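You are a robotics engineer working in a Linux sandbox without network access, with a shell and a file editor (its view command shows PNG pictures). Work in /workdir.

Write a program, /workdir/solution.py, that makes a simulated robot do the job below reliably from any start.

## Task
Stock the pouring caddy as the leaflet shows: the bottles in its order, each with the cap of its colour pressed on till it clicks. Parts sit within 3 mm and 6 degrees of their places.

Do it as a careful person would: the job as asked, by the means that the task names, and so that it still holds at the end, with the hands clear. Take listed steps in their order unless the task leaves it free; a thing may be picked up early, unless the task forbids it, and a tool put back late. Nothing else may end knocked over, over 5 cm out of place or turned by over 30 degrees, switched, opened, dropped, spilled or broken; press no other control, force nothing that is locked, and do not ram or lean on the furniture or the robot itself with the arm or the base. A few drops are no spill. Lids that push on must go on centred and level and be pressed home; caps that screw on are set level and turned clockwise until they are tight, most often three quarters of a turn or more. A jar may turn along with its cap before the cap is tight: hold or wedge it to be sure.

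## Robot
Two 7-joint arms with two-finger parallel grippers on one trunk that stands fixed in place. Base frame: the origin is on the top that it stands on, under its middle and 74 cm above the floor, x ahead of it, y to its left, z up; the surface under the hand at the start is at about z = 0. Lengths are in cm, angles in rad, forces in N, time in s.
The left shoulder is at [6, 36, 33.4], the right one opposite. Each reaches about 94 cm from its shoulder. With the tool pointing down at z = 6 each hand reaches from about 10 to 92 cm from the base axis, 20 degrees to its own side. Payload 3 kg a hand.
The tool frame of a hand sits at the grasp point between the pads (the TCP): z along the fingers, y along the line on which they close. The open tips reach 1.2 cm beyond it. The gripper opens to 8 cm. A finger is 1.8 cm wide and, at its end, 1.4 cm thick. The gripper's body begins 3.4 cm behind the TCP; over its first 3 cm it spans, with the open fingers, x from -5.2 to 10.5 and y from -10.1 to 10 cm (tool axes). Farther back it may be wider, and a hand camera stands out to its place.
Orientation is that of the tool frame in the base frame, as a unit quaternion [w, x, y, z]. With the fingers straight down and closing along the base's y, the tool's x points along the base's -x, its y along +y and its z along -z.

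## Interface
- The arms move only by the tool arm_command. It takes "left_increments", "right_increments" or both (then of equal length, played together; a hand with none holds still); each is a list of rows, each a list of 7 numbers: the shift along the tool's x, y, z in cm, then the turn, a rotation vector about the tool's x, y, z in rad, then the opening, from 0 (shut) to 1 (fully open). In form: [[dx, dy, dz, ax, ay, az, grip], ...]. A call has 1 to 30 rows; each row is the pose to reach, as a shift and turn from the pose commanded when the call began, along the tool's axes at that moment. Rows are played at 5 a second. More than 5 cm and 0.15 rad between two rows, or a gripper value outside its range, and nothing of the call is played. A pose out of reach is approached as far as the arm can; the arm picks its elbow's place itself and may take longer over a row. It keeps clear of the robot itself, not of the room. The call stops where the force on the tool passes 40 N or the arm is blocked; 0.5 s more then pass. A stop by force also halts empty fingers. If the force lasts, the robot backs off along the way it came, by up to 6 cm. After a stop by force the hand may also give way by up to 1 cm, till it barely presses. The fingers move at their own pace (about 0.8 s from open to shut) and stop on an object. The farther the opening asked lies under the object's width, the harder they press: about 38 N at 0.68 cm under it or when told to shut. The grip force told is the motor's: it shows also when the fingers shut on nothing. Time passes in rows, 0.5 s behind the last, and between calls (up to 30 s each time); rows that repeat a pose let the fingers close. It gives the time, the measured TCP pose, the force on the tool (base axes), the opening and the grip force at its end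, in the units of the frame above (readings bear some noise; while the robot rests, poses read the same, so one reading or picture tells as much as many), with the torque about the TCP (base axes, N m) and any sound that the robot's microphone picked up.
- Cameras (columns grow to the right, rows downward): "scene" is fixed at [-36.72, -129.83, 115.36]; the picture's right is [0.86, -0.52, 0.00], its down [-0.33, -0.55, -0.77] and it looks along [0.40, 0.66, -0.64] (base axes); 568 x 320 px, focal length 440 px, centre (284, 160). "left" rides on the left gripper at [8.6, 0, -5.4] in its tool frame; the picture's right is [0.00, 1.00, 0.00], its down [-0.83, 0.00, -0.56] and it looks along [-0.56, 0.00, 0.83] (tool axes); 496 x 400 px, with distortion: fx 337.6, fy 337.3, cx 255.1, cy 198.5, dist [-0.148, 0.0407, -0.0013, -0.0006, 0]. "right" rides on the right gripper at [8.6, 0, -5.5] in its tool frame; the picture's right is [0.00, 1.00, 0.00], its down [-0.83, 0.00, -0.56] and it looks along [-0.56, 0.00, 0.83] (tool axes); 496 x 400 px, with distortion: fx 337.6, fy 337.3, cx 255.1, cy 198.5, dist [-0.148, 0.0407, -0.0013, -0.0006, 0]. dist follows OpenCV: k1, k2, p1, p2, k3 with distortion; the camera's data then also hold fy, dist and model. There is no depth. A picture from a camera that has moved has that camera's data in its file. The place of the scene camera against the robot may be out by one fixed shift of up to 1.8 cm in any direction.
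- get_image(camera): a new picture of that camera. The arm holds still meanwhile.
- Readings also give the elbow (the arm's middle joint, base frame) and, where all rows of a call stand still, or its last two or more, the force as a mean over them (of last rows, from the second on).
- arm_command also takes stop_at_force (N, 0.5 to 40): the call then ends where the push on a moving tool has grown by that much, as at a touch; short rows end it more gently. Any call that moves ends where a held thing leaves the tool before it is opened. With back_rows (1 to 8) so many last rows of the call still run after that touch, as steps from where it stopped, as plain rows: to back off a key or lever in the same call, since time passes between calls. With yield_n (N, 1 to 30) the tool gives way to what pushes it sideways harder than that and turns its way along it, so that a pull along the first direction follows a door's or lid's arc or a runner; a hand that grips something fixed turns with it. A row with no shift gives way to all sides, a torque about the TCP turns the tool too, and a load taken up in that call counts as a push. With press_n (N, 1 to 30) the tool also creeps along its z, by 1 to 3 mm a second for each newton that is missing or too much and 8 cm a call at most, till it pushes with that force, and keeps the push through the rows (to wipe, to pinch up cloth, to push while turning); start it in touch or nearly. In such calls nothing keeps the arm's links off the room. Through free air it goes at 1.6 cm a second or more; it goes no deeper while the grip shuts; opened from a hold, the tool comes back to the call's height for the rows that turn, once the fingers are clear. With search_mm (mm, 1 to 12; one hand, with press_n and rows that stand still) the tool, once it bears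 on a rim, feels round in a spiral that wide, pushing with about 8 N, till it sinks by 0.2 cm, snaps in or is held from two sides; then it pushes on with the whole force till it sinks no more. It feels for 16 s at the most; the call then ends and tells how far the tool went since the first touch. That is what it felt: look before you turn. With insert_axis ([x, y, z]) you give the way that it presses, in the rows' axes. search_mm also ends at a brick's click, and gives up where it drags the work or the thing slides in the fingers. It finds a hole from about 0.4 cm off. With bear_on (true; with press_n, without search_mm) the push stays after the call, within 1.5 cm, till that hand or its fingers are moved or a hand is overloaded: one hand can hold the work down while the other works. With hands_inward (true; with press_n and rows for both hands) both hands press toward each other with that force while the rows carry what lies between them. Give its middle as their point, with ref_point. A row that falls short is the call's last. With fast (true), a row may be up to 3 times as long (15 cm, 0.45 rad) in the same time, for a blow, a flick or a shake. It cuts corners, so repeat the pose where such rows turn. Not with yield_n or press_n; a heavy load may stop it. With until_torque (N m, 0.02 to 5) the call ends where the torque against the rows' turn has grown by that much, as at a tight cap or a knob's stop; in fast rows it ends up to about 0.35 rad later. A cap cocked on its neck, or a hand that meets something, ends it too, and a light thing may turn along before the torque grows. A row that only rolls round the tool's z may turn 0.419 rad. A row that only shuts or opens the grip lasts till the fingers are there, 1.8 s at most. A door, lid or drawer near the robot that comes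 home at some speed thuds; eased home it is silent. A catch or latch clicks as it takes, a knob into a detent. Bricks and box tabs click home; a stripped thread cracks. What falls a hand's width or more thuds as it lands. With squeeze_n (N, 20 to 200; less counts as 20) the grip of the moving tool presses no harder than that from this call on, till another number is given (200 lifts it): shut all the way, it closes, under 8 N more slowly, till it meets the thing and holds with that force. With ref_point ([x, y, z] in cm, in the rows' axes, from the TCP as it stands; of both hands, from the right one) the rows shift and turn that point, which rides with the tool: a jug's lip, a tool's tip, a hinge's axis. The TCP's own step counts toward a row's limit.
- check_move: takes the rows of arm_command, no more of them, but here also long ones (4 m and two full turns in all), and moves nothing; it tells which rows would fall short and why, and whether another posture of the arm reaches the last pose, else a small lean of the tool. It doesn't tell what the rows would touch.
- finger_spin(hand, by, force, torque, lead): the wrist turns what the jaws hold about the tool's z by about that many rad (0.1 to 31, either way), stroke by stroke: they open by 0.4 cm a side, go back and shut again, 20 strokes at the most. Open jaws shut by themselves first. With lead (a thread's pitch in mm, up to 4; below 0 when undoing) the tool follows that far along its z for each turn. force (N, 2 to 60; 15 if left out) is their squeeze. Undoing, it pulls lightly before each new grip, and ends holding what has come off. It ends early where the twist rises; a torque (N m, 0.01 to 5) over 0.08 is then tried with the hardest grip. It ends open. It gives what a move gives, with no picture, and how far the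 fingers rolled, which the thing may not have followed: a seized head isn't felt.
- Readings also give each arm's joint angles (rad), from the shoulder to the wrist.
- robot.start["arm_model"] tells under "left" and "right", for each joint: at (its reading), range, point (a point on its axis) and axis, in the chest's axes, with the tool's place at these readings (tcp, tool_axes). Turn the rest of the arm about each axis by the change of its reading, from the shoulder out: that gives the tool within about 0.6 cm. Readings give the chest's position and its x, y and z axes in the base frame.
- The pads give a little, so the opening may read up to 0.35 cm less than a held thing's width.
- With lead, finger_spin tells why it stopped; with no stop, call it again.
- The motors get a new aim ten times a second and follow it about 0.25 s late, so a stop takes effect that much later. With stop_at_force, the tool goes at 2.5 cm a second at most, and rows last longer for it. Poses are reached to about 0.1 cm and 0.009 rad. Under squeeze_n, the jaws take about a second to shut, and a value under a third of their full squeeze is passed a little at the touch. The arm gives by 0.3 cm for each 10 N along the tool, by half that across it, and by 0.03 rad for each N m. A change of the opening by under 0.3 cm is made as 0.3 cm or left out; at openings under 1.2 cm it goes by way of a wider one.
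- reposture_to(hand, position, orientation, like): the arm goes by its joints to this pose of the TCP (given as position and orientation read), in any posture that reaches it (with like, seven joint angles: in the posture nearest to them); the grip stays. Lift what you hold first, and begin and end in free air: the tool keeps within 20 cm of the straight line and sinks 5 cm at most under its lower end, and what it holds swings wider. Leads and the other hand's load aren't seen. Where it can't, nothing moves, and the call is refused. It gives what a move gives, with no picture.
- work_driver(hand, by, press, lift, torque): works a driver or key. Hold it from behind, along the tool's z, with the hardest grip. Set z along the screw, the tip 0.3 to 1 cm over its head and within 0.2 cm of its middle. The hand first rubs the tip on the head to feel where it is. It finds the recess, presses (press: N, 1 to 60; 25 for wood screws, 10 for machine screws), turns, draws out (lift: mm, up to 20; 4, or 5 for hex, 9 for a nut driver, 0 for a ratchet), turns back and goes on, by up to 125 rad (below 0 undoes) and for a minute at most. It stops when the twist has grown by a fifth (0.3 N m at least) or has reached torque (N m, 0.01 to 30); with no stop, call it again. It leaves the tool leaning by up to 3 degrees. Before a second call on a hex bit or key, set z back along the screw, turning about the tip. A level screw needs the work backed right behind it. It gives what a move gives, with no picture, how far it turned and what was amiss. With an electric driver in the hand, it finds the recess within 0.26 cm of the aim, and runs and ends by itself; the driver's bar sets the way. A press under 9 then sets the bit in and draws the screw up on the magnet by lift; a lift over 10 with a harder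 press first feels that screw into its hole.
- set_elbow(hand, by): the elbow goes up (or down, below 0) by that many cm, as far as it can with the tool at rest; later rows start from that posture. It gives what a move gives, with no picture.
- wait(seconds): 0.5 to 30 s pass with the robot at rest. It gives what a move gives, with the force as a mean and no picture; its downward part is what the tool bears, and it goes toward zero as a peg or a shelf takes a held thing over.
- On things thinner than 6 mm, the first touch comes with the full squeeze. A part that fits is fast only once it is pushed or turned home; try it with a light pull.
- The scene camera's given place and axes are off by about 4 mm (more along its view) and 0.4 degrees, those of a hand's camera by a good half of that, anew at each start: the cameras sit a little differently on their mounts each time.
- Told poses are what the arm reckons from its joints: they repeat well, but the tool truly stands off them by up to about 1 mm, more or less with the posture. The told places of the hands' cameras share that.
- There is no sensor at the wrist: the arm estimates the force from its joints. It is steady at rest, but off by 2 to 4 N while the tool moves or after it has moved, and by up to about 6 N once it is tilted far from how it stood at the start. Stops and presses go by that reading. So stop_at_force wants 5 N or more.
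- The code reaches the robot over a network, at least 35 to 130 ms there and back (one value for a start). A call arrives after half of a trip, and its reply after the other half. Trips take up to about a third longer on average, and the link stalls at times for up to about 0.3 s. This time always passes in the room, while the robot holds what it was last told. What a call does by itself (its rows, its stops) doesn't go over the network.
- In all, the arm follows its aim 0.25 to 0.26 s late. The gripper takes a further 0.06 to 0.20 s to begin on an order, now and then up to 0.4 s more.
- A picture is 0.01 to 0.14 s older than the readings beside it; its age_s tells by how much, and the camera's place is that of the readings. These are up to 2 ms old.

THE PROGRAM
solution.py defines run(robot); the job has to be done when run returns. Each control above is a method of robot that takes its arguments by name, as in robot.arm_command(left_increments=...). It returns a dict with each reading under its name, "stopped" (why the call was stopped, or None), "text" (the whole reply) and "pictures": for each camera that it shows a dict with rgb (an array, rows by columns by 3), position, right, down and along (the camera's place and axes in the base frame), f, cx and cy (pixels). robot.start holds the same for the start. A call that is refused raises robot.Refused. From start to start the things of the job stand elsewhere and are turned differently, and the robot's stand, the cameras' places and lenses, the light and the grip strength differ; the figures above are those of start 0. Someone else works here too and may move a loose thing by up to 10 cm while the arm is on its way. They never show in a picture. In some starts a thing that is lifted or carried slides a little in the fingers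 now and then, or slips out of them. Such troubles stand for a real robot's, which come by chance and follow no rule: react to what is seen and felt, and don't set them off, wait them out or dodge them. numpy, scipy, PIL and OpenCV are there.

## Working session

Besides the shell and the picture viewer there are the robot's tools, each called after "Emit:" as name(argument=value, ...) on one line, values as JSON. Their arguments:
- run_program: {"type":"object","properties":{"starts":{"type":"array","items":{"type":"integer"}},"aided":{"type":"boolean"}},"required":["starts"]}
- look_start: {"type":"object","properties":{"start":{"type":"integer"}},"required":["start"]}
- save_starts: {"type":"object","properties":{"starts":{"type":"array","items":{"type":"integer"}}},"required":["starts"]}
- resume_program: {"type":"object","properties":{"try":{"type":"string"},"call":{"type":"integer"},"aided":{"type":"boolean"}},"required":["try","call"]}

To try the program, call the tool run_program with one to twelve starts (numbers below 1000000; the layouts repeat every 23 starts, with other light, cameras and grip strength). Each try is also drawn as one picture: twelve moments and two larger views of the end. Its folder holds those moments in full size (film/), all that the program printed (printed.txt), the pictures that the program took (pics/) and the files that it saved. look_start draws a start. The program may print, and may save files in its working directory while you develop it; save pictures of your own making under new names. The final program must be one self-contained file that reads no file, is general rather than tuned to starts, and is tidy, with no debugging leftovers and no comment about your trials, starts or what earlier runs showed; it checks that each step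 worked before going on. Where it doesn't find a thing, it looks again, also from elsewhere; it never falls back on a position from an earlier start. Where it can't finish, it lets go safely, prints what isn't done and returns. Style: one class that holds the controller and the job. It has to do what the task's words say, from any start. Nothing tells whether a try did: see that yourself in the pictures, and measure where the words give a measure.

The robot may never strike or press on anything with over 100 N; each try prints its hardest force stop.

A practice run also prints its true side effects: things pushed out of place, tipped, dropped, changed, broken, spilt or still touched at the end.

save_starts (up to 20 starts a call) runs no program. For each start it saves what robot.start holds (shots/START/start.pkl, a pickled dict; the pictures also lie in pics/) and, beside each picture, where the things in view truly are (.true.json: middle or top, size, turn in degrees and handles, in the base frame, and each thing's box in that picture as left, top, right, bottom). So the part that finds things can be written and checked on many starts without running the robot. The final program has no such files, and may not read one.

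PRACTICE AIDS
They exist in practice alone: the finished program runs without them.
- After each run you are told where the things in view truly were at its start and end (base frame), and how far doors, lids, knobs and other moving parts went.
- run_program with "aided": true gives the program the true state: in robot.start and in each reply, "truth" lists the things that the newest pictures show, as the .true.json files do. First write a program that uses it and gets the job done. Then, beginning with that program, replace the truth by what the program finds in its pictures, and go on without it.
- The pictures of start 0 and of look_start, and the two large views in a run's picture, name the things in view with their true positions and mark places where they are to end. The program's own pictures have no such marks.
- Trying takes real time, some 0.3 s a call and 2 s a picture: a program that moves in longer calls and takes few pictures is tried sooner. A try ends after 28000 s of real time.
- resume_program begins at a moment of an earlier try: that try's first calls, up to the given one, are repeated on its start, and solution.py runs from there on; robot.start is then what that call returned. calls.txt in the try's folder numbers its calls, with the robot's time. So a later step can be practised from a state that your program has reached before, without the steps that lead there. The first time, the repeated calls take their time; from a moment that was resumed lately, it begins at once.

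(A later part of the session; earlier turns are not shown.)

```bash
cd /workdir && cat src/30_kit.py src/40_vision.py
```

```text
# ----------------------------------------------------------------------------------- the kit

# A convex piece of a thing's outline. Its colour gates the search for its edges ("own" is the
# thing's colour); light is +1 or -1 if it is known to be lighter or darker than what is around it.
Part = namedtuple("Part", "points colour light", defaults=("own", 0))
# A way to hold a thing: the tool's pose in the thing's frame and the width between the pads.
# In a loose grip the thing may twist, so that is good only for taking it to a handier place.
Grip = namedtuple("Grip", "pose width cost loose", defaults=(False,))
ROUND = 24
UPRIGHT, ON_SIDE, ON_FACE, ON_HEAD = np.eye(4), turn("y", -np.pi / 2), turn("x", np.pi / 2), turn("y", np.pi)


def lathe(*profile, at=(0, 0)):
    return np.array([(at[0] + r * np.cos(a), at[1] + r * np.sin(a), z) for r, z in profile for a in around(32)])


def block(width, depth, *heights, at=(0, 0)):
    return np.array([(at[0] + i * width / 2, at[1] + j * depth / 2, z) for i in (-1, 1) for j in (-1, 1) for z in heights])


def blade(*profile):
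    """A 3 mm plate in the xz plane, from half widths and heights."""
    return np.array([(i * half, j * 0.15, z) for half, z in profile for i in (-1, 1) for j in (-1, 1)])


def grips(width, *ways, cost=0.0, frame=UPRIGHT):
    """Grips that close along y, from (tilt in degrees toward x, TCP x, TCP z), each with the camera on either side."""
    return [Grip(frame @ shift(x, 0, z) @ turn("y", np.radians(tilt)) @ DOWN @ turn("z", side), width, cost + min(abs(tilt) / 15, 3))
            for tilt, x, z in ways for side in (0, np.pi)]


def opening_for(grip):
    return max(grip.width + 0.9, 1.3)


def with_load(spheres, thing, grip):
    own = thing.shape.spheres
    return np.vstack([spheres, np.c_[carry(inverse(grip.pose), own[:, :3]), own[:, 3]]])


@dataclass(frozen=True, eq=False)
class Shape:
    """A kind of thing, in a frame that stands on the middle of its foot as it does in the caddy."""
    name: str
    parts: list
    solids: list
    spins: int = 2       # Turns about z under which it looks the same.
    grips: list = ()
    lies: list = (UPRIGHT,)  # How it can rest on a table, the usual way first.
    entry: float = 2.1   # Height over its seat at which it starts to slide in.
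    sure: float = 0.15   # Score from which a sighting of it counts.

    @cached_property
    def points(self):
        return np.vstack([part.points for part in self.parts])

    @cached_property
    def middle(self):
        return (self.points.min(0) + self.points.max(0)) / 2

    @cached_property
    def radius(self):
        return norm(self.points - self.middle).max()

    @cached_property
    def clearing(self):
        """How far a hand goes straight up from it, or with it, before it may go sideways."""
        return max(self.entry, 1.8) + 0.8

    @cached_property
    def probes(self):
        """Points spread through its first part."""
        points = self.parts[0].points
        return points[np.random.default_rng(0).integers(len(points), size=(60, 3))].mean(1)

    @cached_property
    def turns(self):
        return turn("z", around(self.spins))

    @cached_property
    def rests(self):
        """Its poses on a table, with its middle over the origin."""
        centred = [pose @ shift(*-self.middle) for pose in self.lies]
        return [shift(z=-carry(pose, self.points)[:, 2].min()) @ pose for pose in centred]

    @cached_property
    def spheres(self):
        half = self.points.max(0) - self.middle
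        radius = half.min() if half.min() > 0.5 else 0.6
        spots = [np.linspace(radius - size, size - radius, int(np.ceil(size / radius - 0.1))) if size > 1.1 * radius else [0] for size in half]
        return np.array([(*self.middle + spot, 1.15 * radius + 0.1) for spot in itertools.product(*spots)])


ORDER = ("green", "red", "yellow", "purple", "orange", "blue")
DECK, FLOOR = 3.2, 1.1
WELLS = [(u, 4.2) for u in (-13.5, -8.1, -2.7, 2.7, 8.1, 13.5)]
POCKET, CUP_HOLE, STRAINER_HOLE, POST = (-11.8, -3.4), (-3.6, -3.4), (3.2, -3.4), (10.0, -3.4)
SLOTS = [(15.5, -1.6), (15.5, -5.2)]
RIBS = (-1.3, 1.3)
RACK_SLOTS = [shift(u, 0, 0.5) @ turn("z", np.pi / 2) for u in (-7.5, -2.5, 2.5, 7.5)]

CADDY = Shape(
    "caddy",
    [Part(block(35.6, 15, 0, DECK), light=-1), Part(block(35.6, 15, DECK), None), Part(block(3.18, 3.18, 4.2, at=POST), None, 1),
     Part(block(7.94, 5.14, DECK, at=POCKET), None), *(Part(block(1.87, 0.42, DECK, at=at), None, -1) for at in SLOTS),
     *(Part(lathe((r, DECK), at=at), None) for at, r in [(CUP_HOLE, 1.96), (STRAINER_HOLE, 1.25)] + [(at, 1.85) for at in WELLS])],
    [box((-17.8, -7.5, 0), (17.8, 7.5, DECK)), box((-1.6, -1.6, DECK), (1.6, 1.6, 4.2), shift(*POST))], spins=1, sure=0.3)
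LEAFLET = Shape("leaflet", [Part(block(15, 42, 0, at=(7.5, 0)))], [box((0, -21.5, 0), (13, 21.5, 30.5), turn("y", np.pi / 6))])
RACK = Shape("rack", [Part(block(19, 6, 2.5), None), Part(block(19, 6, 0, 2.5), None, -1)], [box((-9.5, -3, 0), (9.5, 3, 2.5))], spins=1)
BOTTLE = Shape(
    "bottle",
    [Part(lathe((1.7, 0), (1.8, 0.15), (1.8, 6.0), (1.65, 6.5), (1.2, 7.0))),
     Part(lathe((1.13, 7.0), (1.13, 8.0)), "white"), Part(lathe((0.48, 8.0), (0.2, 9.8)), "white")],
    [drum(1.8, 0, 6.4), drum(1.4, 6.4, 7), drum(1.13, 7, 8), drum(0.4, 8, 9.8)], ROUND,
    grips(2.26, (0, 0, 8.25), (20, 0, 8.45), (35, 0, 8.5)) + grips(3.6, (45, 0.3, 5.5), (60, 0.3, 4.5), (90, 0, 4), cost=1),
    [UPRIGHT, ON_SIDE], sure=0.11)
CAP = Shape(
    "cap", [Part(lathe((0.85, 0), (0.85, 2.15), (0.65, 2.4)))], [drum(0.85, 0, 2.4)], ROUND,
    grips(1.7, (0, 0, 1.9), (45, 0.75, 1.55), (90, 0.5, 1.2), (135, 0.2, 0.9), (180, 0, 0.5)),
    [ON_SIDE, UPRIGHT, ON_HEAD], entry=1.8, sure=0.27)
SPLIT_CUP = Shape(
    "split cup", [Part(block(5, 7.8, 0, 5)), Part(block(5, 7.8, 5), None, 1)],
    [box((-2.5, -3.9, 0), (2.5, 3.9, 0.3))] + [box(low, high, turn("z", side)) for side in (0, np.pi) for low, high in (
        ((2.2, -3.9, 0), (2.5, 3.9, 5)), ((-2.5, 3.6, 0), (2.5, 3.9, 5)))],
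    grips=grips(0.3, (0, 0, 4.7), *((side * tilt, side * x, 4.9) for tilt, x in ((20, 0.4), (40, 0.8)) for side in (-1, 1)), frame=shift(y=3.75))
    + grips(5, (0, 0, 4.5), (0, 2.8, 4.5), (30, 3.0, 4.5), cost=1, frame=turn("z", np.pi / 2)), sure=0.3)
DIVIDER = Shape(
    "divider", [Part(blade((2.15, 0), (2.15, 4.9), (1.1, 6.6)))], [box((-2.15, -0.15, 0), (2.15, 0.15, 5.7)), box((-1.4, -0.15, 5.7), (1.4, 0.15, 6.6))],
    grips=grips(0.3, (0, 0, 6.3)) + grips(0.3, (12, 2.2, 5.4), (18, 2.1, 5.6), (25, 2.0, 5.8), (35, 1.7, 6.1), cost=0.5),
    lies=[ON_FACE], entry=4.7)
STIRRER = Shape(
    "stirrer", [Part(blade((0.55, 0), (0.9, 0.4), (0.9, 11.1), (0.55, 11.5)), None)], [box((-0.9, -0.15, 0), (0.9, 0.15, 11.5))],
    lies=[ON_FACE],
    grips=grips(0.3, *((tilt, 0, 10.6) for tilt in (0, 20, 40, 60))) + grips(1.8, (0, 0, 10.6), (20, 0, 10.6), (40, 0, 10.6), cost=2, frame=turn("z", np.pi / 2)))
CANVAS = Shape("canvas", [Part(block(5, 5, 0, 1.8), light=-1)], [box((-2.5, -2.5, 0), (2.5, 2.5, 1.8))], 4,
               grips(5, (0, 0, 1.45), (0, 1.2, 1.7), (20, 0, 1.7), (20, 1.2, 1.7), (35, 0.8, 1.7), (50, 0.8, 1.7)), entry=1.0, sure=0.25)
STRAINER = Shape(
    "strainer", [Part(lathe((2.4, 4.4), (2.4, 5.3))), Part(lathe((1.1, 0), (1.2, 0.2), (1.2, 2.4)))],
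    [drum(1.2, 0, 2.6), drum(1.8, 2.6, 4.0), drum(2.4, 4.0, 5.3)], ROUND, grips(4.8, (0, 0, 5.1), (20, 0, 5.2), (35, 0, 5.2), (50, 0, 5.2)))
MEASURING_CUP = Shape("measuring cup", [Part(lathe((1.9, 0), (1.9, 4.8)))], [drum(1.9, 0, 4.8)], ROUND,
                      grips(3.8, (0, 0, 4.4), (20, 0, 4.4), (35, 0, 4.4), (50, 0, 4.4)), sure=0.2)
PAD_PROFILE = [(0.947, -0.589)] + [(0.377 + 0.57 * np.cos(a), 0.566 + 0.57 * np.sin(a)) for a in np.linspace(0, np.pi / 2, 5)]
PADS = Shape("open pads", [Part(np.array([(i * x, side * y, z) for x, z in PAD_PROFILE for i in (-1, 1) for y in (4.04, 4.91)]), None, -1)
                           for side in (-1, 1)], [])


@dataclass(eq=False)
class Thing:
    shape: Shape
    colour: str
    pose: np.ndarray = None   # None while it is lost or in a hand.
    host: "Thing" = None      # What it belongs in or on,
    seat: np.ndarray = None   # and where, in that thing's frame.
    base: "Thing" = None      # What it is in or on now.

    def __str__(self):
        return f"{self.colour} {self.shape.name}"

    @property
    def middle(self):
        return carry(self.pose, [self.shape.middle])[0]

    @property
    def probes(self):
        return carry(self.pose, self.shape.probes)

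    @property
    def solids(self):
        return [solid._replace(pose=self.pose @ solid.pose) for solid in self.shape.solids]

    @property
    def goal(self):
        return self.host.pose @ self.seat


def stock_list(caddy):
    """The things that go into the caddy, in the order of the leaflet's steps."""
    def thing(shape, colour, host, at, height, angle=0.0):
        return Thing(shape, colour, None, host, shift(*at, height) @ turn("z", angle))

    bottles = [thing(BOTTLE, colour, caddy, well, FLOOR) for colour, well in zip(ORDER, WELLS)]
    cup = thing(SPLIT_CUP, "white", caddy, POCKET, FLOOR, np.pi / 2)
    return [*bottles, *(thing(CAP, bottle.colour, bottle, (0, 0), 8.0) for bottle in bottles),
            cup, *(thing(DIVIDER, "teal", cup, (0, rib), 0.3) for rib in RIBS),
            thing(CANVAS, "black", caddy, POST, DECK), thing(STRAINER, "pink", caddy, STRAINER_HOLE, FLOOR),
            thing(MEASURING_CUP, "sky", caddy, CUP_HOLE, FLOOR), *(thing(STIRRER, "wood", caddy, slot, FLOOR) for slot in SLOTS)]


# ------------------------------------------------------------------------------------ vision

# A tone is (log red/green, log blue/green, log brightness), taken against the table's own tone.
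WOOD = np.array([0.17, -0.29, 5.1])
# Glossy things mirror the table, so each colour lies on a ray from it: the ray's end, where on it
# the colour sets in, and its range of brightness.
COLOURS = {
    "green": ((-0.43, -0.20), 0.35, (-2, 2)), "red": ((0.78, 0.18), 0.30, (-2, 2)),
    "yellow": ((-0.03, -0.75), 0.35, (-0.9, 2)), "purple": ((0.08, 0.82), 0.45, (-2, 2)),
    "orange": ((0.12, -0.30), 0.45, (-0.9, 2)), "blue": ((-0.52, 0.58), 0.55, (-2, 2)),
    "pink": ((0.36, 0.52), 0.45, (-2, 2)), "sky": ((-0.38, 0.43), 0.68, (-2, 2)),
    "teal": ((-0.64, 0.21), 0.40, (-2, 2)), "white": ((-0.15, 0.24), 0.55, (-0.6, 2)),
    "black": ((-0.14, 0.30), 0.55, (-3, -0.5)), "brown": ((0.02, 0.17), 0.40, (-3, -0.2))}
MUTED = ("white", "black", "brown")
CELL = 0.4  # Side of a cell in maps of the table.
CLEAR_AHEAD = 49  # Beside the table, furniture is assumed from this far ahead on.
Fit = namedtuple("Fit", "score pose")


def tones_of(rgb):
    logs = np.log(rgb + 10)
    return np.stack([logs[..., 0] - logs[..., 1], logs[..., 2] - logs[..., 1], logs.mean(-1)], axis=-1)


def ramp(values, middle, width):
    return np.clip((values - middle) / width + 0.5, 0, 1)


def likeness(tones, colour):
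    """How much tones are like a colour, from 0 to 1."""
    if colour == "wood":
        return ramp(-norm(tones[..., :2]), -0.12, 0.06) * ramp(tones[..., 2], -0.9, 0.3)
    end, onset, (darkest, lightest) = COLOURS[colour]
    length = np.hypot(*end)
    along = (tones[..., 0] * end[0] + tones[..., 1] * end[1]) / length
    aside = (tones[..., 0] * end[1] - tones[..., 1] * end[0]) / length
    like = ramp(along / length, onset, 0.25) * ramp(0.06 + 0.17 * along - np.abs(aside), 0, 0.08)
    if colour in MUTED:
        like *= ramp(-along, -length - 0.14, 0.08)
    return like * ramp(tones[..., 2], darkest, 0.2) * ramp(-tones[..., 2], -lightest, 0.2)


@dataclass(eq=False)
class Picture:
    """A hand camera's picture, with the tool's pose and the parts of the robot that may hide things."""
    data: dict
    hand: str
    tool: np.ndarray
    mount: np.ndarray
    robot: list
    wood: np.ndarray = field(default_factory=WOOD.copy)

    @property
    def eye(self):
        return (self.tool @ self.mount)[:3, 3]

    @cached_property
    def rgb(self):
        return cv2.GaussianBlur(np.asarray(self.data["rgb"], np.float32), (0, 0), 0.6)

    def project(self, points):
        x, y, depth = carry(inverse(self.tool @ self.mount), points).T
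        x, y = (np.clip(value / np.maximum(depth, 1e-3), -3, 3) for value in (x, y))
        k1, k2, p1, p2, k3 = self.data["dist"]
        r2 = x * x + y * y
        gain = 1 + r2 * (k1 + r2 * (k2 + r2 * k3)) + 2 * (p1 * y + p2 * x)
        return np.c_[(x * gain + p2 * r2) * self.data["f"] + self.data["cx"], (y * gain + p1 * r2) * self.data["fy"] + self.data["cy"]]

    def shows(self, points, solids=()):
        """Which points are in the frame and not hidden by the robot or by the solids."""
        pixels = self.project(points)
        shown = ((pixels > 3) & (pixels < np.array(np.shape(self.data["rgb"])[1::-1]) - 4)).all(1)
        for hiders, grow in ((self.robot, 0.15), (solids, -0.07)):
            if len(hiders) and shown.any():
                shown[shown] = ~Solids(hiders).hide(self.eye, points[shown], grow)
        return shown

    def sample(self, pixels):
        flat = pixels.reshape(-1, 2).astype(np.float32)
        rows = np.resize(flat, (len(flat) // 512 + 1, 512, 2))
        values = cv2.remap(self.rgb, rows, None, cv2.INTER_LINEAR, borderMode=cv2.BORDER_REPLICATE)
        return values.reshape(-1, 3)[:len(flat)].reshape(*pixels.shape[:-1], 3)

    def tones(self, points):
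        return tones_of(self.sample(self.project(points))) - self.wood

    def balance(self, solids):
        """Measures the table's tone in this picture's light."""
        points = table_grid((0, self.eye[1] - 40), (46, self.eye[1] + 40), 1.0).reshape(-1, 3)
        tones = tones_of(self.sample(self.project(points[self.shows(points, solids)])))
        for width in (0.16, 0.12, 0.08):
            near = tones[norm(tones[:, :2] - self.wood[:2]) < width]
            if len(near) > 60:
                self.wood = np.median(near[near[:, 2] > np.percentile(near[:, 2], 80) - 0.35], axis=0)


def table_grid(low, high, cell=CELL):
    return np.stack(np.meshgrid(np.arange(low[0], high[0], cell), np.arange(low[1], high[1], cell), 0.0, indexing="ij"), -1)[:, :, 0]


def outline(picture, thing, solids):
    """Where the thing's edges should be seen: points, their outward normals in the picture, their parts."""
    eye = carry(inverse(thing.pose), [picture.eye])[0]
    pieces = []
    for index, part in enumerate(thing.shape.parts):
        ahead = unit(np.clip(eye, part.points.min(0), part.points.max(0)) - eye)
        right = unit(np.cross(ahead, (0.31, 0.53, 0.79)))
        rays = (part.points - eye) @ np.c_[right, np.cross(ahead, right), ahead]
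        hull = cv2.convexHull(np.float32(1000 * rays[:, :2] / rays[:, 2:]), returnPoints=False).ravel()
        corners = part.points[np.r_[hull, hull[0]]]
        sides = np.diff(corners, axis=0)
        run = np.r_[0, np.cumsum(norm(np.cross(sides, unit(corners[:-1] + sides / 2 - eye))))]
        step = max(3 * norm(part.points.mean(0) - eye) / picture.data["f"], run[-1] / 130)
        places = np.interp(np.arange(step / 2, run[-1], step), run, np.arange(len(run)))
        side = places.astype(int)
        pieces.append((corners[side] + sides[side] * (places - side)[:, None], unit(sides[side]), np.full(len(side), index)))
    points, tangents, parts = (np.concatenate(column) for column in zip(*pieces))
    points, tangents = carry(thing.pose, points), tangents @ thing.pose[:3, :3].T
    shown = picture.shows(points, list(solids) + thing.solids)
    points, tangents = points[shown], tangents[shown]
    along = unit(picture.project(points + 0.01 * tangents) - picture.project(points))
    return points, np.c_[along[:, 1], -along[:, 0]], parts[shown]


def edge_profiles(picture, thing, points, normals, parts, span):
    """Along each normal, pixel by pixel: how much the picture has the wanted edge, and its exact offset."""
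    offsets = np.arange(-span - 5, span + 6)
    pixels = picture.project(points)[:, None] + offsets[:, None] * normals[:, None]
    sideways = np.c_[-normals[:, 1], normals[:, 0]][:, None]
    rgb = sum(picture.sample(pixels + step * sideways) for step in (-1.3, 0, 1.3)) / 3
    change = np.gradient(rgb, axis=1)
    slope = norm(change)
    before, here, after = slope[:, 4:-6], slope[:, 5:-5], slope[:, 6:-4]
    strength = here / (rgb[:, 5:-5].mean(-1) + 40)
    scores = strength ** 2 / (strength ** 2 + 0.04 ** 2) * (0.8 + 0.2 * np.tanh(strength / 0.2)) * (here >= before) * (here > after)
    for index, part in enumerate(thing.shape.parts):
        own = parts == index
        if part.light:
            scores[own] *= np.where(change[own, 5:-5].sum(-1) * part.light < 0, 1, 0.2)
        if part.colour:
            like = likeness(tones_of(rgb[own]) - picture.wood, thing.colour if part.colour == "own" else part.colour)
            inside, outside = np.maximum(like[:, 1:-9], like[:, 3:-7]), like[:, 8:-2]
            scores[own] *= (0.3 + 0.7 * inside) * (1 - 0.7 * outside)
    return scores, offsets[5:-5] + 0.5 * (before - after) / np.minimum(before - 2 * here + after, -1e-6)


def fit(thing, pictures, solids, spread, axes=np.eye(4)):
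    """The pose in which the thing's edges match the pictures best, and how well, from 0 to 1.

    spread tells how far the present pose may be off: shifts along and turns about the axes,
    which pass through the thing's middle unless they are given with an origin of their own.
    """
    pivot = axes if axes[:3, 3].any() else shift(*thing.middle) @ axes
    spread, start, moved = np.array(spread, float), thing.pose, np.zeros(6)
    for first in (True, False, False):
        thing = replace(thing, pose=pivot @ motion(moved * spread) @ inverse(pivot) @ start)
        nudges = [pivot @ motion(step) @ inverse(pivot) for step in 1e-3 * np.diag(spread)]
        seen = [(picture, *outline(picture, thing, solids)) for picture in pictures if picture.shows(thing.probes).any()]
        seen = [view for view in seen if len(view[1]) > 10]
        if not seen:
            return Fit(0.0, start)
        jacobian = np.vstack([np.transpose([((picture.project(carry(nudge, points)) - picture.project(points)) * normals).sum(1) * 1e3
                                            for nudge in nudges]) for picture, points, normals, _ in seen])
        span = int(np.clip(2.5 * norm(jacobian).max(), 5, 40)) if first else 5
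        scores, offsets = (np.vstack(column) for column in zip(*(edge_profiles(view[0], thing, *view[1:], span) for view in seen)))
        rows, step = np.arange(len(scores)), np.zeros(6)
        if first:
            guesses = np.random.default_rng(0).normal(size=(1200, 6)) * np.linspace(0, 1.5, 1200)[:, None] * (spread > 0)
            blurred = ndimage.grey_dilation(scores, structure=-0.9 / (1 + span / 4) * np.abs(np.arange(-span // 3, span // 3 + 1))[None])
            columns = np.clip(np.rint(guesses @ jacobian.T).astype(int) + span, 0, 2 * span)
            step = guesses[np.argmax(blurred[rows, columns].mean(1) - 0.004 * norm(guesses) ** 2)]
        for width in (2.5, 2.0, 1.5, 1.2, 1.0):
            pull = scores * np.exp(-0.5 * ((offsets - (jacobian @ step)[:, None]) / width) ** 2)
            weights, targets = pull.max(1), offsets[rows, pull.argmax(1)]
            weighted = jacobian.T * weights / 1.5 ** 2
            step = np.linalg.solve(weighted @ jacobian + np.eye(6), weighted @ targets - moved)
        moved = moved + step
    return Fit(weights.sum() / (len(weights) + 5), pivot @ motion(moved * spread) @ inverse(pivot) @ start)


def sight(thing, pictures, solids, spread, axes=np.eye(4)):
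    """Like fit, with a score that also counts how well the thing's colour fills its outline."""
    found = fit(thing, pictures, solids, spread, axes)
    probes = carry(found.pose, thing.shape.probes)
    fill = np.concatenate([likeness(picture.tones(probes), thing.colour)[picture.shows(probes, solids)] for picture in pictures])
    return found._replace(score=found.score * fill.sum() / (len(fill) + 1))


def clearest(expected, *others):
    """The expected sighting, unless another is clearly better."""
    best = max(others, key=lambda sighting: sighting.score)
    return best if best.score > 1.25 * expected.score + 0.02 else expected


def sliding(thing, reach):
    """The spread of a thing that may have slid and turned on a level surface."""
    is_round = thing.shape.spins == ROUND and abs(thing.pose[2, 2]) > 0.9
    return reach, reach, 0, 0, 0, 0 if is_round else reach / (0.4 + 0.6 * thing.shape.radius)


def colour_map(pictures, colour, grid, height, solids):
    """How like the colour the pictures show the grid's points, raised to a height; nan where none shows them."""
    points, coarse = grid + height * UP, grid[::2, ::2] + height * UP
    total, seen = np.zeros((2, *grid.shape[:2]), np.float32)
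    for picture in pictures:
        shown = picture.shows(coarse.reshape(-1, 3), solids).reshape(coarse.shape[:2]).repeat(2, 0).repeat(2, 1)
        shown = shown[:grid.shape[0], :grid.shape[1]]
        if shown.any():
            total[shown] += likeness(picture.tones(points[shown]), colour)
            seen += shown
    return total / np.where(seen, seen, np.nan)


def best_footprints(votes, grid, corners, angles, count):
    """The poses on the grid in which a footprint has most votes inside it and fewest around it."""
    size = int(norm(corners[:, :2]).max() / CELL) + 4
    scores = []
    for angle in angles:
        cells = carry(turn("z", angle), corners)[:, 1::-1] / CELL + size
        inside = cv2.fillConvexPoly(np.zeros((2 * size + 1,) * 2, np.float32), cv2.convexHull(np.int32(cells * 16)), 1, shift=4)
        ring = cv2.dilate(inside, np.ones((7, 7))) - cv2.dilate(inside, np.ones((3, 3)))
        scores.append(cv2.filter2D(np.nan_to_num(votes), -1, inside / inside.sum() - ring / ring.sum(), borderType=cv2.BORDER_CONSTANT))
    best, angle = np.max(scores, axis=0), np.take(angles, np.argmax(scores, axis=0))
    peaks = np.argwhere((best == ndimage.maximum_filter(best, 9)) & (best > max(0.08, 0.4 * best.max())))
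    return [shift(*grid[i, j]) @ turn("z", angle[i, j]) for i, j in sorted(peaks.tolist(), key=lambda peak: -best[tuple(peak)])[:count]]


def likely_poses(thing, rest, pictures, grid, solids, count):
    """The poses of that rest in which the pictures have the thing's colour."""
    corners = carry(rest, thing.shape.points)
    votes = colour_map(pictures, thing.colour, grid, corners[:, 2].min() + min(np.ptp(corners[:, 2]) / 2, 4), solids)
    steps = 1 if thing.shape.spins == ROUND and abs(rest[2, 2]) > 0.9 else int(6 + thing.shape.radius)
    flips = around(1 if thing.shape.spins > 1 and rest[2, 2] > 0.9 or thing.shape is CAP else 2)
    return [pose @ turn("z", flip) @ rest for pose in best_footprints(votes, grid, corners, around(steps) / 2, count) for flip in flips]


def bore_depth(picture, cap, end, solids):
    """How much darker the middle of a cap's end is than its rim; None if the picture does not show that end."""
    ring = lathe((0.65, end))
    points = carry(cap.pose, np.vstack([ring, lathe((0.2, end))]))
    outward = cap.pose[:3, 2] * np.sign(end - cap.shape.middle[2])
    if unit(picture.eye - points.mean(0)) @ outward < 0.35 or not picture.shows(points, solids).all():
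        return None
    brightness = picture.tones(points)[:, 2]
    return np.percentile(brightness[:len(ring)], 30) - np.median(brightness[len(ring):])


def chart_table(pictures, grid, solids):
    """From where the table's wood shows: its free cells, and solids for the walls and for strange things."""
    wood = colour_map(pictures, "wood", grid, 0, [solid._replace(pad=1.5) for solid in solids])
    speck = cv2.getStructuringElement(cv2.MORPH_ELLIPSE, (9, 9))
    low, high = np.percentile(grid[ndimage.binary_opening(wood > 0.5, speck)], (0.05, 99.95), axis=0)
    table = ((grid >= low) & (grid <= high)).all(-1)
    labels, count = ndimage.label(ndimage.binary_opening(table & (wood < 0.5), speck))
    room = [box((high[0], -200, 0), (200, 200, 200)), box((CLEAR_AHEAD, high[1], 0), (200, 200, 200)),
            box((CLEAR_AHEAD, -200, 0), (200, low[1], 200))]
    for label in range(1, count + 1):
        middle, size, degrees = cv2.minAreaRect(np.float32(grid[labels == label][:, :2]))
        if (labels == label).sum() * CELL ** 2 > 15:
            room.append(Solid(shift(*middle, 3) @ turn("z", np.radians(degrees)), np.array([*size, 6]) / 2, False, 0.7))
    return table & np.isfinite(wood) & (labels == 0), room
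```

```bash
cd /workdir && cat src/50_motion.py
```

```text
# ------------------------------------------------------------------------ controller and job

CRUISE = 13.5  # Height above which hands and loads cross the table.
ATTEMPTS = 8
# Until the room has been seen, the arms keep out of the far part of the table and from beside it.
UNSEEN_ROOM = [box((64, -200, 0), (200, 200, 200)), box((CLEAR_AHEAD, -200, 0), (200, 200, 30)),
               box((CLEAR_AHEAD, 44, 0), (200, 200, 200)), box((CLEAR_AHEAD, -200, 0), (200, -44, 200))]
# A way to bring a hand straight down on a thing in that pose: from which posture, with the other arm in which.
Reach = namedtuple("Reach", "cost hand grip pose posture park")
Load = namedtuple("Load", "thing hand grip")


class Setback(Exception):
    """A step did not work."""


class CaddyStocker:
    """Drives the robot and does the job."""

    def __init__(self, robot):
        self.robot = robot
        self.reading = dict(robot.start)
        self.rng = np.random.default_rng(0)
        self.opening = dict.fromkeys(HANDS, FULL_GAP)
        self.mount = {hand: CAMERA.copy() for hand in HANDS}
        self.wood = dict.fromkeys(HANDS, WOOD)
        self.pad_views = {hand: [] for hand in HANDS}
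        self.shunned = {hand: [] for hand in HANDS}
        self.caddy, self.rack, self.leaflet = Thing(CADDY, "brown"), Thing(RACK, "wood"), Thing(LEAFLET, "white")
        self.stock = stock_list(self.caddy)
        self.things = [self.caddy, self.rack, self.leaflet, *self.stock]
        self.way_out = {}
        self.last_seen = {}
        self.done = set()
        self.room_solids = UNSEEN_ROOM
        self.grid = self.free = None
        self.load = None
        self.misses = 0
        self.heard = ""
        self.faint = set()

    # ---- talking to the robot

    def call(self, control, **arguments):
        """Runs a control and returns why it was stopped, if it was."""
        try:
            reply = getattr(self.robot, control)(**arguments)
        except self.robot.Refused as refusal:
            raise Setback(f"{control} was refused: {refusal}") from refusal
        self.reading.update(reply)
        self.heard += reply.get("heard") or ""
        return reply["stopped"]

    def read(self, hand, name):
        return np.array(self.reading[f"{hand}_{name}"], float)

    def tool(self, hand):
        pose = shift(*self.read(hand, "position"))
        pose[:3, :3] = Rotation.from_quat(np.roll(self.read(hand, "orientation"), -1)).as_matrix()
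        return pose

    def posture(self, hand):
        return self.read(hand, "joint angles")

    def play(self, hand, steps, **options):
        rows = [[*map(float, step), self.opening[hand] / FULL_GAP] for step in steps]
        return self.call("arm_command", **{f"{hand}_increments": rows}, **options)

    def glide(self, hand, *goals, stride=3.0, **options):
        """Moves the tool along straight lines through the goals, by at most stride for each row."""
        rows, start = [np.zeros(6)], inverse(self.tool(hand))
        for goal in goals:
            way = six_of(start @ goal) - rows[-1]
            count = int(max(norm(way[:3]) / stride, norm(way[3:]) / 0.1)) + 1
            rows += list(rows[-1] + np.linspace(0, way, min(count, 30 // len(goals)) + 1)[1:])
        return self.play(hand, rows[1:], **options)

    def set_fingers(self, hand, opening, **options):
        self.opening[hand] = float(np.clip(opening, 0, FULL_GAP))
        self.play(hand, [np.zeros(6)], **options)

    # ---- planning motions

    def solids(self, *without):
        return [solid for thing in self.things if thing.pose is not None and thing not in without for solid in thing.solids]

    def scene(self, hand, other, level, *without):
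        """All that an arm must keep clear of, with the other arm in that posture and the table's top at that level."""
        return Solids(TRUNK + arm_solids(OTHER[hand], other) + self.room_solids + self.solids(*without) + [floor_at(level)])

    def spheres(self, hand):
        """The hand, with its load."""
        spheres = hand_spheres(self.opening[hand])
        return with_load(spheres, self.load.thing, self.load.grip) if self.load and self.load.hand == hand else spheres

    def is_at(self, hand, posture):
        return np.abs(self.posture(hand) - posture).max() < 0.2

    def parks(self, hand):
        """Where the arm can wait, the nearest first."""
        return sorted(PARKS, key=lambda park: norm(park - self.posture(hand)))

    def effort(self, hand, postures):
        """The cost of going to each posture; high close to the other arm and where the robot would not go before."""
        costs = posture_cost(postures, self.posture(hand)) + 0.5 * (not self.is_at(OTHER[hand], self.parks(OTHER[hand])[0]))
        palms = carry(link_frames(hand, postures)[:, 8], [(0, 0, -9)])[:, 0]
        costs += 4 * ramp(-norm((palms - ARM_FOOT[OTHER[hand]][:3, 3])[:, :2]), -24, 8)
        return costs + sum(4 * (np.abs(postures - shunned).max(1) < 0.4) for shunned in self.shunned[hand])

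    def room(self, hand, postures, scene, spheres):
        """For each posture the gap to the scene and to the arm itself, beyond what is the least allowed."""
        frames = link_frames(hand, postures)
        wrist, wrist_radii = link_spheres(frames, (5, 6))
        upper, upper_radii = link_spheres(frames, (1, 2))
        gripper = carry(frames[:, 8], spheres[:, :3])
        far, far_radii = np.hstack([wrist[:, 3:], gripper[:, ::3]]), np.r_[wrist_radii[3:], spheres[::3, 3]]
        own = norm(far[:, :, None] - upper[:, None]) - far_radii[:, None] - upper_radii
        fore = norm(gripper[:, 7:, None] - wrist[:, None, :5]) - spheres[7:, 3, None] - wrist_radii[:5]
        return np.min([scene.room(*link_spheres(frames, range(2, 7))) - 0.8, scene.room(gripper, spheres[:, 3]),
                       own.min((1, 2)), fore.min((1, 2), initial=Solids.FAR)], axis=0)

    def route(self, hand, goal):
        """Postures from the present one to the goal between which the arm can swing freely, high over the table."""
        start, spheres = self.posture(hand), self.spheres(hand)
        scenes = self.scene(hand, self.posture(OTHER[hand]), 0), Solids([floor_at(CRUISE - 1.5)])
        vias = (start + self.rng.uniform(size=(600, 1)) * (goal - start)
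                + self.rng.normal(size=(600, 7)) * np.linspace(0.15, 0.9, 600)[:, None] * (1, 1, 0.6, 1, 0.6, 0.7, 1))
        end_room = [self.room(hand, np.array([start, goal]), scene, spheres) for scene in scenes]

        def passable(a, b):
            path = np.linspace(a, b, int(np.abs(b - a).max() / 0.035) + 2)
            away = np.abs(path[:, None] - (start, goal)).max(2)
            wanted = [np.minimum(1.5, (room - slack + 4 * away).min(1)) for room, slack in zip(end_room, (0.1, 1.0))]
            return all((self.room(hand, path[first::5], scene, spheres) >= least[first::5]).all()
                       for first in (2, 4, 0, 1, 3) if first < len(path) for scene, least in zip(scenes, wanted))

        if passable(start, goal):
            return [start, goal]
        vias = vias[limit_room(vias).min(1) > 0.1]
        nodes = np.vstack([goal, vias[np.min([self.room(hand, vias, scene, spheres) for scene in scenes], axis=0) > 2.5][:150]])
        to_goal = norm(nodes - goal) + 0.5 * (np.arange(len(nodes)) > 0)
        queue, reached = [(0.0, 0.0, -1, ())], set()
        for _ in range(2500):
            if not queue:
                break
            _, length, node, trail = heapq.heappop(queue)
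            points = [start] + [nodes[index] for index in trail]
            if node in reached or trail and not passable(*points[-2:]):
                continue
            if node == 0:
                return points
            reached.add(node)
            lengths = length + norm(nodes - points[-1]) + 0.5
            for index, total in enumerate(lengths):
                heapq.heappush(queue, (total + 3 * to_goal[index], total, index, trail + (index,)))
        raise Setback(f"no free way for the {hand} arm")

    def stray(self, hand, posture):
        """How far the arm's links are from where they are in that posture."""
        frames = link_frames(hand, np.array([posture, self.posture(hand)]))
        return norm(frames[0, :, :3, 3] - frames[1, :, :3, 3])[[4, 5, 8]].max()

    def reposture(self, hand, posture):
        """Goes to a posture by the joints or, where the robot refuses that, by leading the tool along the same way."""
        pose, start = tool_at(hand, posture), self.posture(hand)
        try:
            stopped = self.call("reposture_to", hand=hand, position=pose[:3, 3].tolist(), like=posture.tolist(),
                                orientation=np.roll(Rotation.from_matrix(pose[:3, :3]).as_quat(), 1).tolist())
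        except Setback:
            for via in np.linspace(start, posture, int(np.abs(posture - start).max() / 0.3) + 2)[1:]:
                if stopped := self.glide(hand, tool_at(hand, via)) or self.stray(hand, via) > 8 and "the arm strays from its way":
                    break
        if stopped:
            raise Setback(stopped)

    def swing(self, hand, goal):
        points = self.route(hand, goal)
            for posture in np.linspace(a, b, int(np.abs(b - a)[:6].max() / 0.9) + 2)[1:]:
                self.reposture(hand, posture)
        if self.stray(hand, goal) > 2.5:
            self.reposture(hand, goal)
        if self.stray(hand, goal) > 6 or norm((self.tool(hand) - tool_at(hand, goal))[:3, 3]) > 1:
            raise Setback(f"the {hand} arm has not reached its posture")

    def park(self, hand, posture):
        for _ in range(3):
            with suppress(Setback):
                if not self.is_at(hand, posture):
                    self.swing(hand, posture)
        if not self.is_at(hand, posture):
            raise Setback(f"the {hand} arm cannot get out of the way")

    def travel(self, hand, goal, park):
        """Parks the other arm and brings this one to a posture."""
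        self.park(OTHER[hand], park)
        try:
            self.swing(hand, goal)
        except Setback:
            self.shunned[hand].append(goal)
            raise

    def come_down(self, hand, goal, height):
        """Brings a hand to that height over the goal and notes the way back."""
        self.way_out.setdefault(hand, (goal[2, 3] + height, self.tool(hand)[:3, 3]))
        if stopped := self.glide(hand, shift(z=height) @ goal, stride=1.5):
            raise Setback(stopped)

    def rise(self, hand):
        """Takes a hand back the way it came down: straight up, then to where it began."""
        if hand in self.way_out:
            (level, start), tool = self.way_out.pop(hand), self.tool(hand)
            self.glide(hand, shift(z=max(level - tool[2, 3], 0)) @ tool, shift(*start - tool[:3, 3]) @ tool, stride=1.2)
```

```bash
cd /workdir && cat src/60_seeing.py
```

```text
    # ---- seeing

    def calibrate(self, hand, data):
        """Measures how the camera sits on its hand, from where it shows the open pads."""
        self.pad_views[hand].append(Picture(data, hand, np.eye(4), CAMERA, []))
        found = fit(Thing(PADS, "black", np.eye(4)), self.pad_views[hand], [], (0.14, 0.14, 0.3, 0.0015, 0.0015, 0.0015), CAMERA)
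        if found.score > 0.5:
            self.mount[hand][:] = inverse(found.pose) @ CAMERA

    def picture(self, hand):
        self.call("wait", seconds=0.5)
        data = self.robot.get_image(camera=hand)["pictures"][hand]
        tool, gap = self.tool(hand), self.read(hand, "finger_gap")
        if gap > FULL_GAP - 0.05 and len(self.pad_views[hand]) < 5:
            self.calibrate(hand, data)
        arms = arm_solids(OTHER[hand], self.posture(OTHER[hand])) + arm_solids(hand, self.posture(hand), False)[:12]
        picture = Picture(data, hand, tool, self.mount[hand], finger_solids(tool, gap) + TRUNK + arms, self.wood[hand])
        picture.balance(self.solids())
        self.wood[hand] = picture.wood
        return picture

    def look(self, points, distance, slants, headings=around(12), without=(), earlier=()):
        """A picture from the place that shows most of the points, away from where the earlier ones were taken."""
        eyes = np.array([shift(*points.mean(0)) @ turn("z", angle) @ turn("y", -slant) @ shift(z=distance)
                         for slant in slants for angle in headings]) @ DOWN @ turn("z", np.pi / 2)
        tools, solids = eyes @ inverse(CAMERA), self.solids(*without)
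        shown = np.array([replace(self.pad_views["left"][0], tool=tool, robot=TRUNK + finger_solids(tool, FULL_GAP))
                         .shows(points, solids).mean() for tool in tools])
        view_costs = 8 * (1 - shown) + sum(4 * np.exp(-3 * norm(eyes[:, :3, 3] - old.eye) / distance) for old in earlier)
        for _ in range(4):
            options = []
            for hand in [self.load.hand] if self.load else HANDS:
                postures, index = solve_postures(hand, tools, 33)
                costs = self.effort(hand, postures) + view_costs[index]
                scene = self.scene(hand, self.parks(OTHER[hand])[0], CRUISE - 1.5)
                for batch in np.array_split(np.argsort(costs), len(costs) // 150 + 1) if len(costs) else ():
                    free = batch[self.room(hand, postures[batch], scene, self.spheres(hand)) > 1.5]
                    if len(free):
                        options.append((costs[free[0]], hand, postures[free[0]]))
                        break
            if options:
                _, hand, posture = min(options)
                with suppress(Setback):
                    self.travel(hand, posture, self.parks(OTHER[hand])[0])
                    return self.picture(hand)
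        raise Setback("no place to look from")

    def overview(self, places, distance, earlier=()):
        """Pictures of the table around each of the places that can be looked at."""
        pictures = []
        for place in places:
            points = table_grid(np.subtract(place, 0.4 * distance), np.add(place, 0.45 * distance), 0.1 * distance).reshape(-1, 3)
            with suppress(Setback):
                pictures.append(self.look(points, distance, (0, 0.25, 0.5), earlier=earlier))
        return pictures

    def move(self, thing, pose):
        """Notes a thing's pose, or with None that it is lost; what is in or on it goes along."""
        for rider in self.things:
            if rider.base is thing and rider.pose is not None:
                self.move(rider, None if pose is None else pose @ inverse(thing.pose) @ rider.pose)
        if thing.pose is not None:
            self.last_seen[thing] = thing.middle
        thing.pose = pose

    def spot(self, thing, pictures, grid, fallen=False):
        """Searches the pictures for a thing that lies somewhere on the grid; tells if it is there."""
        solids, sightings = self.solids(thing), []
        for level, rest in itertools.product((0,), thing.shape.rests) if fallen else [(0, thing.shape.rests[0])]:
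            for pose in likely_poses(thing, shift(z=level) @ rest, pictures, grid, solids, 3):
                guess = replace(thing, pose=pose)
                sightings.append(sight(guess, pictures, solids, sliding(guess, 0.5)))
        best = max(sightings, key=lambda sighting: sighting.score, default=None)
        if best and best.score > thing.shape.sure:
            self.move(thing, best.pose)
            thing.base = None
        return thing.pose is not None

    def spot_leaflet(self, pictures, grid):
        """Finds the leaflet's stand by the strip of table that its foot covers."""
        covered = 1 - 2 * colour_map(pictures, "wood", grid, 0, self.solids())
        poses = best_footprints(covered, grid, LEAFLET.points, np.linspace(-0.3, 0.3, 31), 1)
        self.leaflet.pose = poses[0] if poses else None

    def spot_rack(self, pictures, grid):
        """Finds the rack by its dividers, and with it all that stands in it."""
        solids, sightings = self.solids(), []
        divider = Thing(DIVIDER, "teal")
        for pose in likely_poses(divider, shift(z=0.5), pictures, grid, solids, 2):
            pose = fit(replace(divider, pose=pose), pictures, solids, (0.4, 0.4, 0, 0, 0, 0.15)).pose
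            for flip, slot in itertools.product((0, np.pi), RACK_SLOTS[:2]):
                guess = replace(self.rack, pose=pose @ turn("z", flip) @ inverse(slot))
                sightings.append(sight(guess, pictures, solids, (0.3, 0.3, 0, 0, 0, 0.06)))
        best = max(sightings, key=lambda sighting: sighting.score, default=None)
        if best and best.score > RACK.sure:
            self.rack.pose = best.pose
            for thing, slot in zip((thing for thing in self.stock if thing.shape in (DIVIDER, STIRRER)), RACK_SLOTS):
                if thing.base is self.rack or thing not in self.last_seen:
                    thing.pose, thing.base = best.pose @ slot, self.rack

    def survey(self):
        """Finds the caddy, then the leaflet, the stock and the bounds of the room."""
        pictures = []
        for place in itertools.product((27, 40, 15), (12, -15, 42, -42)):
            pictures += self.overview([place], 48)
            if pictures and self.spot(self.caddy, pictures, table_grid((0, -70), (60, 80))):
                break
        else:
            raise Setback("the caddy was not found")
        y = self.caddy.middle[1]
        self.grid = table_grid((-6, y - 70), (80, y + 70))
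        places = [(x, y + side) for side, rows in zip((42, 14, -14, -42), itertools.cycle(((18, 50), (50, 18)))) for x in rows]
        pictures += self.overview(places, 46)
        self.move(self.caddy, fit(self.caddy, pictures, [], sliding(self.caddy, 0.3)).pose)
        near = self.grid[:, 40:-30]
        self.spot_leaflet(pictures, table_grid((36, y - 40), (64, y + 40)))
        self.spot_rack(pictures, near)
        for thing in sorted(self.stock, key=lambda thing: (thing.shape is CAP, -thing.shape.sure)):
            if thing.shape not in (DIVIDER, STIRRER):
                self.spot(thing, pictures, near)
        self.free, room = chart_table(pictures, self.grid, self.solids())
        self.room_solids = room + (UNSEEN_ROOM[1:2] if self.leaflet.pose is None else [])

    def find(self, thing):
        """Looks for a lost thing: around where it was last, then all over the table, from ever new places."""
        y = self.grid[..., 1].mean()
        rounds = [([self.last_seen[thing][:2]], 36)] * 3 * (thing in self.last_seen)
        rounds += [([(x, y + side)], 40) for side in (0, -20, 20, -40, 40) for x in (12, 34, 56)]
        pictures = []
        for places, distance in rounds:
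            pictures += self.overview(places, distance, pictures)
            if not pictures:
                continue
            if thing is self.rack or thing.shape in (DIVIDER, STIRRER) and thing not in self.last_seen:
                self.spot_rack(pictures, self.grid)
            elif not (self.was_near(thing, thing.host) and self.is_near_seat(thing, pictures)
                      or thing.shape in (DIVIDER, STIRRER) and self.was_near(thing, self.rack) and self.is_racked(thing, pictures)):
                self.spot(thing, pictures, self.grid[:, 30:-20], fallen=True)
            if thing.pose is not None:
                if norm(thing.middle - self.last_seen.get(thing, np.inf)) < 0.5:
                    self.faint.add(thing)
                return
        raise Setback(f"the {thing} was not found")

    def was_near(self, thing, holder):
        """Tells if the thing was last seen over or close by the holder."""
        return (thing in self.last_seen and holder is not None and holder.pose is not None
                and norm((self.last_seen[thing] - holder.middle)[:2]) < holder.shape.radius + 10)

    def is_racked(self, thing, pictures):
        """Tells if the pictures show the thing in a free slot of the rack, and notes its pose if so."""
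        taken = [other.pose[:3, 3] for other in self.stock if other.base is self.rack and other.pose is not None]
        slots = [slot for slot in self.rack.pose @ RACK_SLOTS if all(norm(slot[:3, 3] - foot) > 2 for foot in taken)]
        best = max((self.resight(replace(thing, pose=slot, base=self.rack), pictures, self.solids()) for slot in slots), key=lambda sighting: sighting.score)
        if best.score > thing.shape.sure:
            thing.pose, thing.base = best.pose, self.rack
        return best.score > thing.shape.sure

    def is_near_seat(self, thing, pictures):
        """Tells if the pictures show the thing in its seat or stuck on its way in, and notes its pose if so."""
        solids, spin = self.solids(thing), 0.02 * (thing.shape.spins < ROUND)
        best = clearest(sight(replace(thing, pose=thing.goal), pictures, solids, (0.06, 0.06, 0.05, 0.015, 0.015, spin)), *(
            sight(replace(thing, pose=shift(z=share * thing.shape.entry) @ thing.goal), pictures, solids, (0.12, 0.12, 0.4, 0.03, 0.03, spin))
            for share in (0.5, 1)))
        if best.score > 0.7 * thing.shape.sure:
            self.move(thing, best.pose)
            thing.base = thing.host
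        return best.score > 0.7 * thing.shape.sure

    def resight(self, thing, pictures, solids):
        """Looks for a thing close to where it is taken to be: slid on the table, or tipped in the rack."""
        if thing.base is not self.rack:
            return sight(thing, pictures, solids, sliding(thing, 0.3))
        guesses = [replace(thing, pose=thing.pose @ turn("y", angle)) for angle in (0, -0.15, 0.15, -0.3, 0.3)]
        return clearest(*(sight(guess, pictures, solids, (0.1, 0.05, 0.04, 0.01, 0.04, 0.01), guess.pose) for guess in guesses))

    def review(self, picture, wanted=None):
        """Refits the loose things in a picture, and notices those that are gone from their places."""
        lost = []
        for thing in self.things:
            if thing.pose is None or thing is self.leaflet or thing.base and (thing is not wanted or thing.base is not self.rack):
                continue
            solids = self.solids(thing) + (self.held().solids if self.load else [])
            shown = picture.shows(thing.probes, solids)
            if shown.mean() > (0.3 if thing is wanted else 0.7) and norm(picture.eye - thing.middle) < 40:
                found = self.resight(thing, [picture], solids)
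                is_bare = likeness(picture.tones(thing.probes[shown]), "wood").mean() > 0.6
                if found.score > 0.5 * thing.shape.sure:
                    self.move(thing, found.pose)
                elif shown.mean() > 0.7 and (thing is wanted or is_bare and thing not in self.faint):
                    lost.append(thing)
        for thing in lost:
            self.move(thing, None)
        if lost:
            raise Setback(f"the {lost[0]} is no longer where it was")

    def face_cap(self, cap):
        """Finds out which end of a lying cap is the open one."""
        pictures, evidence = [], 0.0
        for _ in range(4):
            headings = heading(cap.pose[:3, 2]) + np.add.outer((0, np.pi), (0, -0.3, 0.3, -0.6, 0.6)).ravel()
            pictures.append(self.look(cap.probes, 27, (0.6, 0.75), headings, [cap], pictures))
            self.review(pictures[-1], cap)
            for end, sign in ((0, 1), (2.4, -1)):
                depth = bore_depth(pictures[-1], cap, end, self.solids(cap))
                evidence += 0 if depth is None else sign * (depth - 0.15)
            if abs(evidence) > 0.1:
                break
        if evidence < 0:
            cap.pose = cap.pose @ shift(z=2.4) @ turn("x", np.pi)
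```

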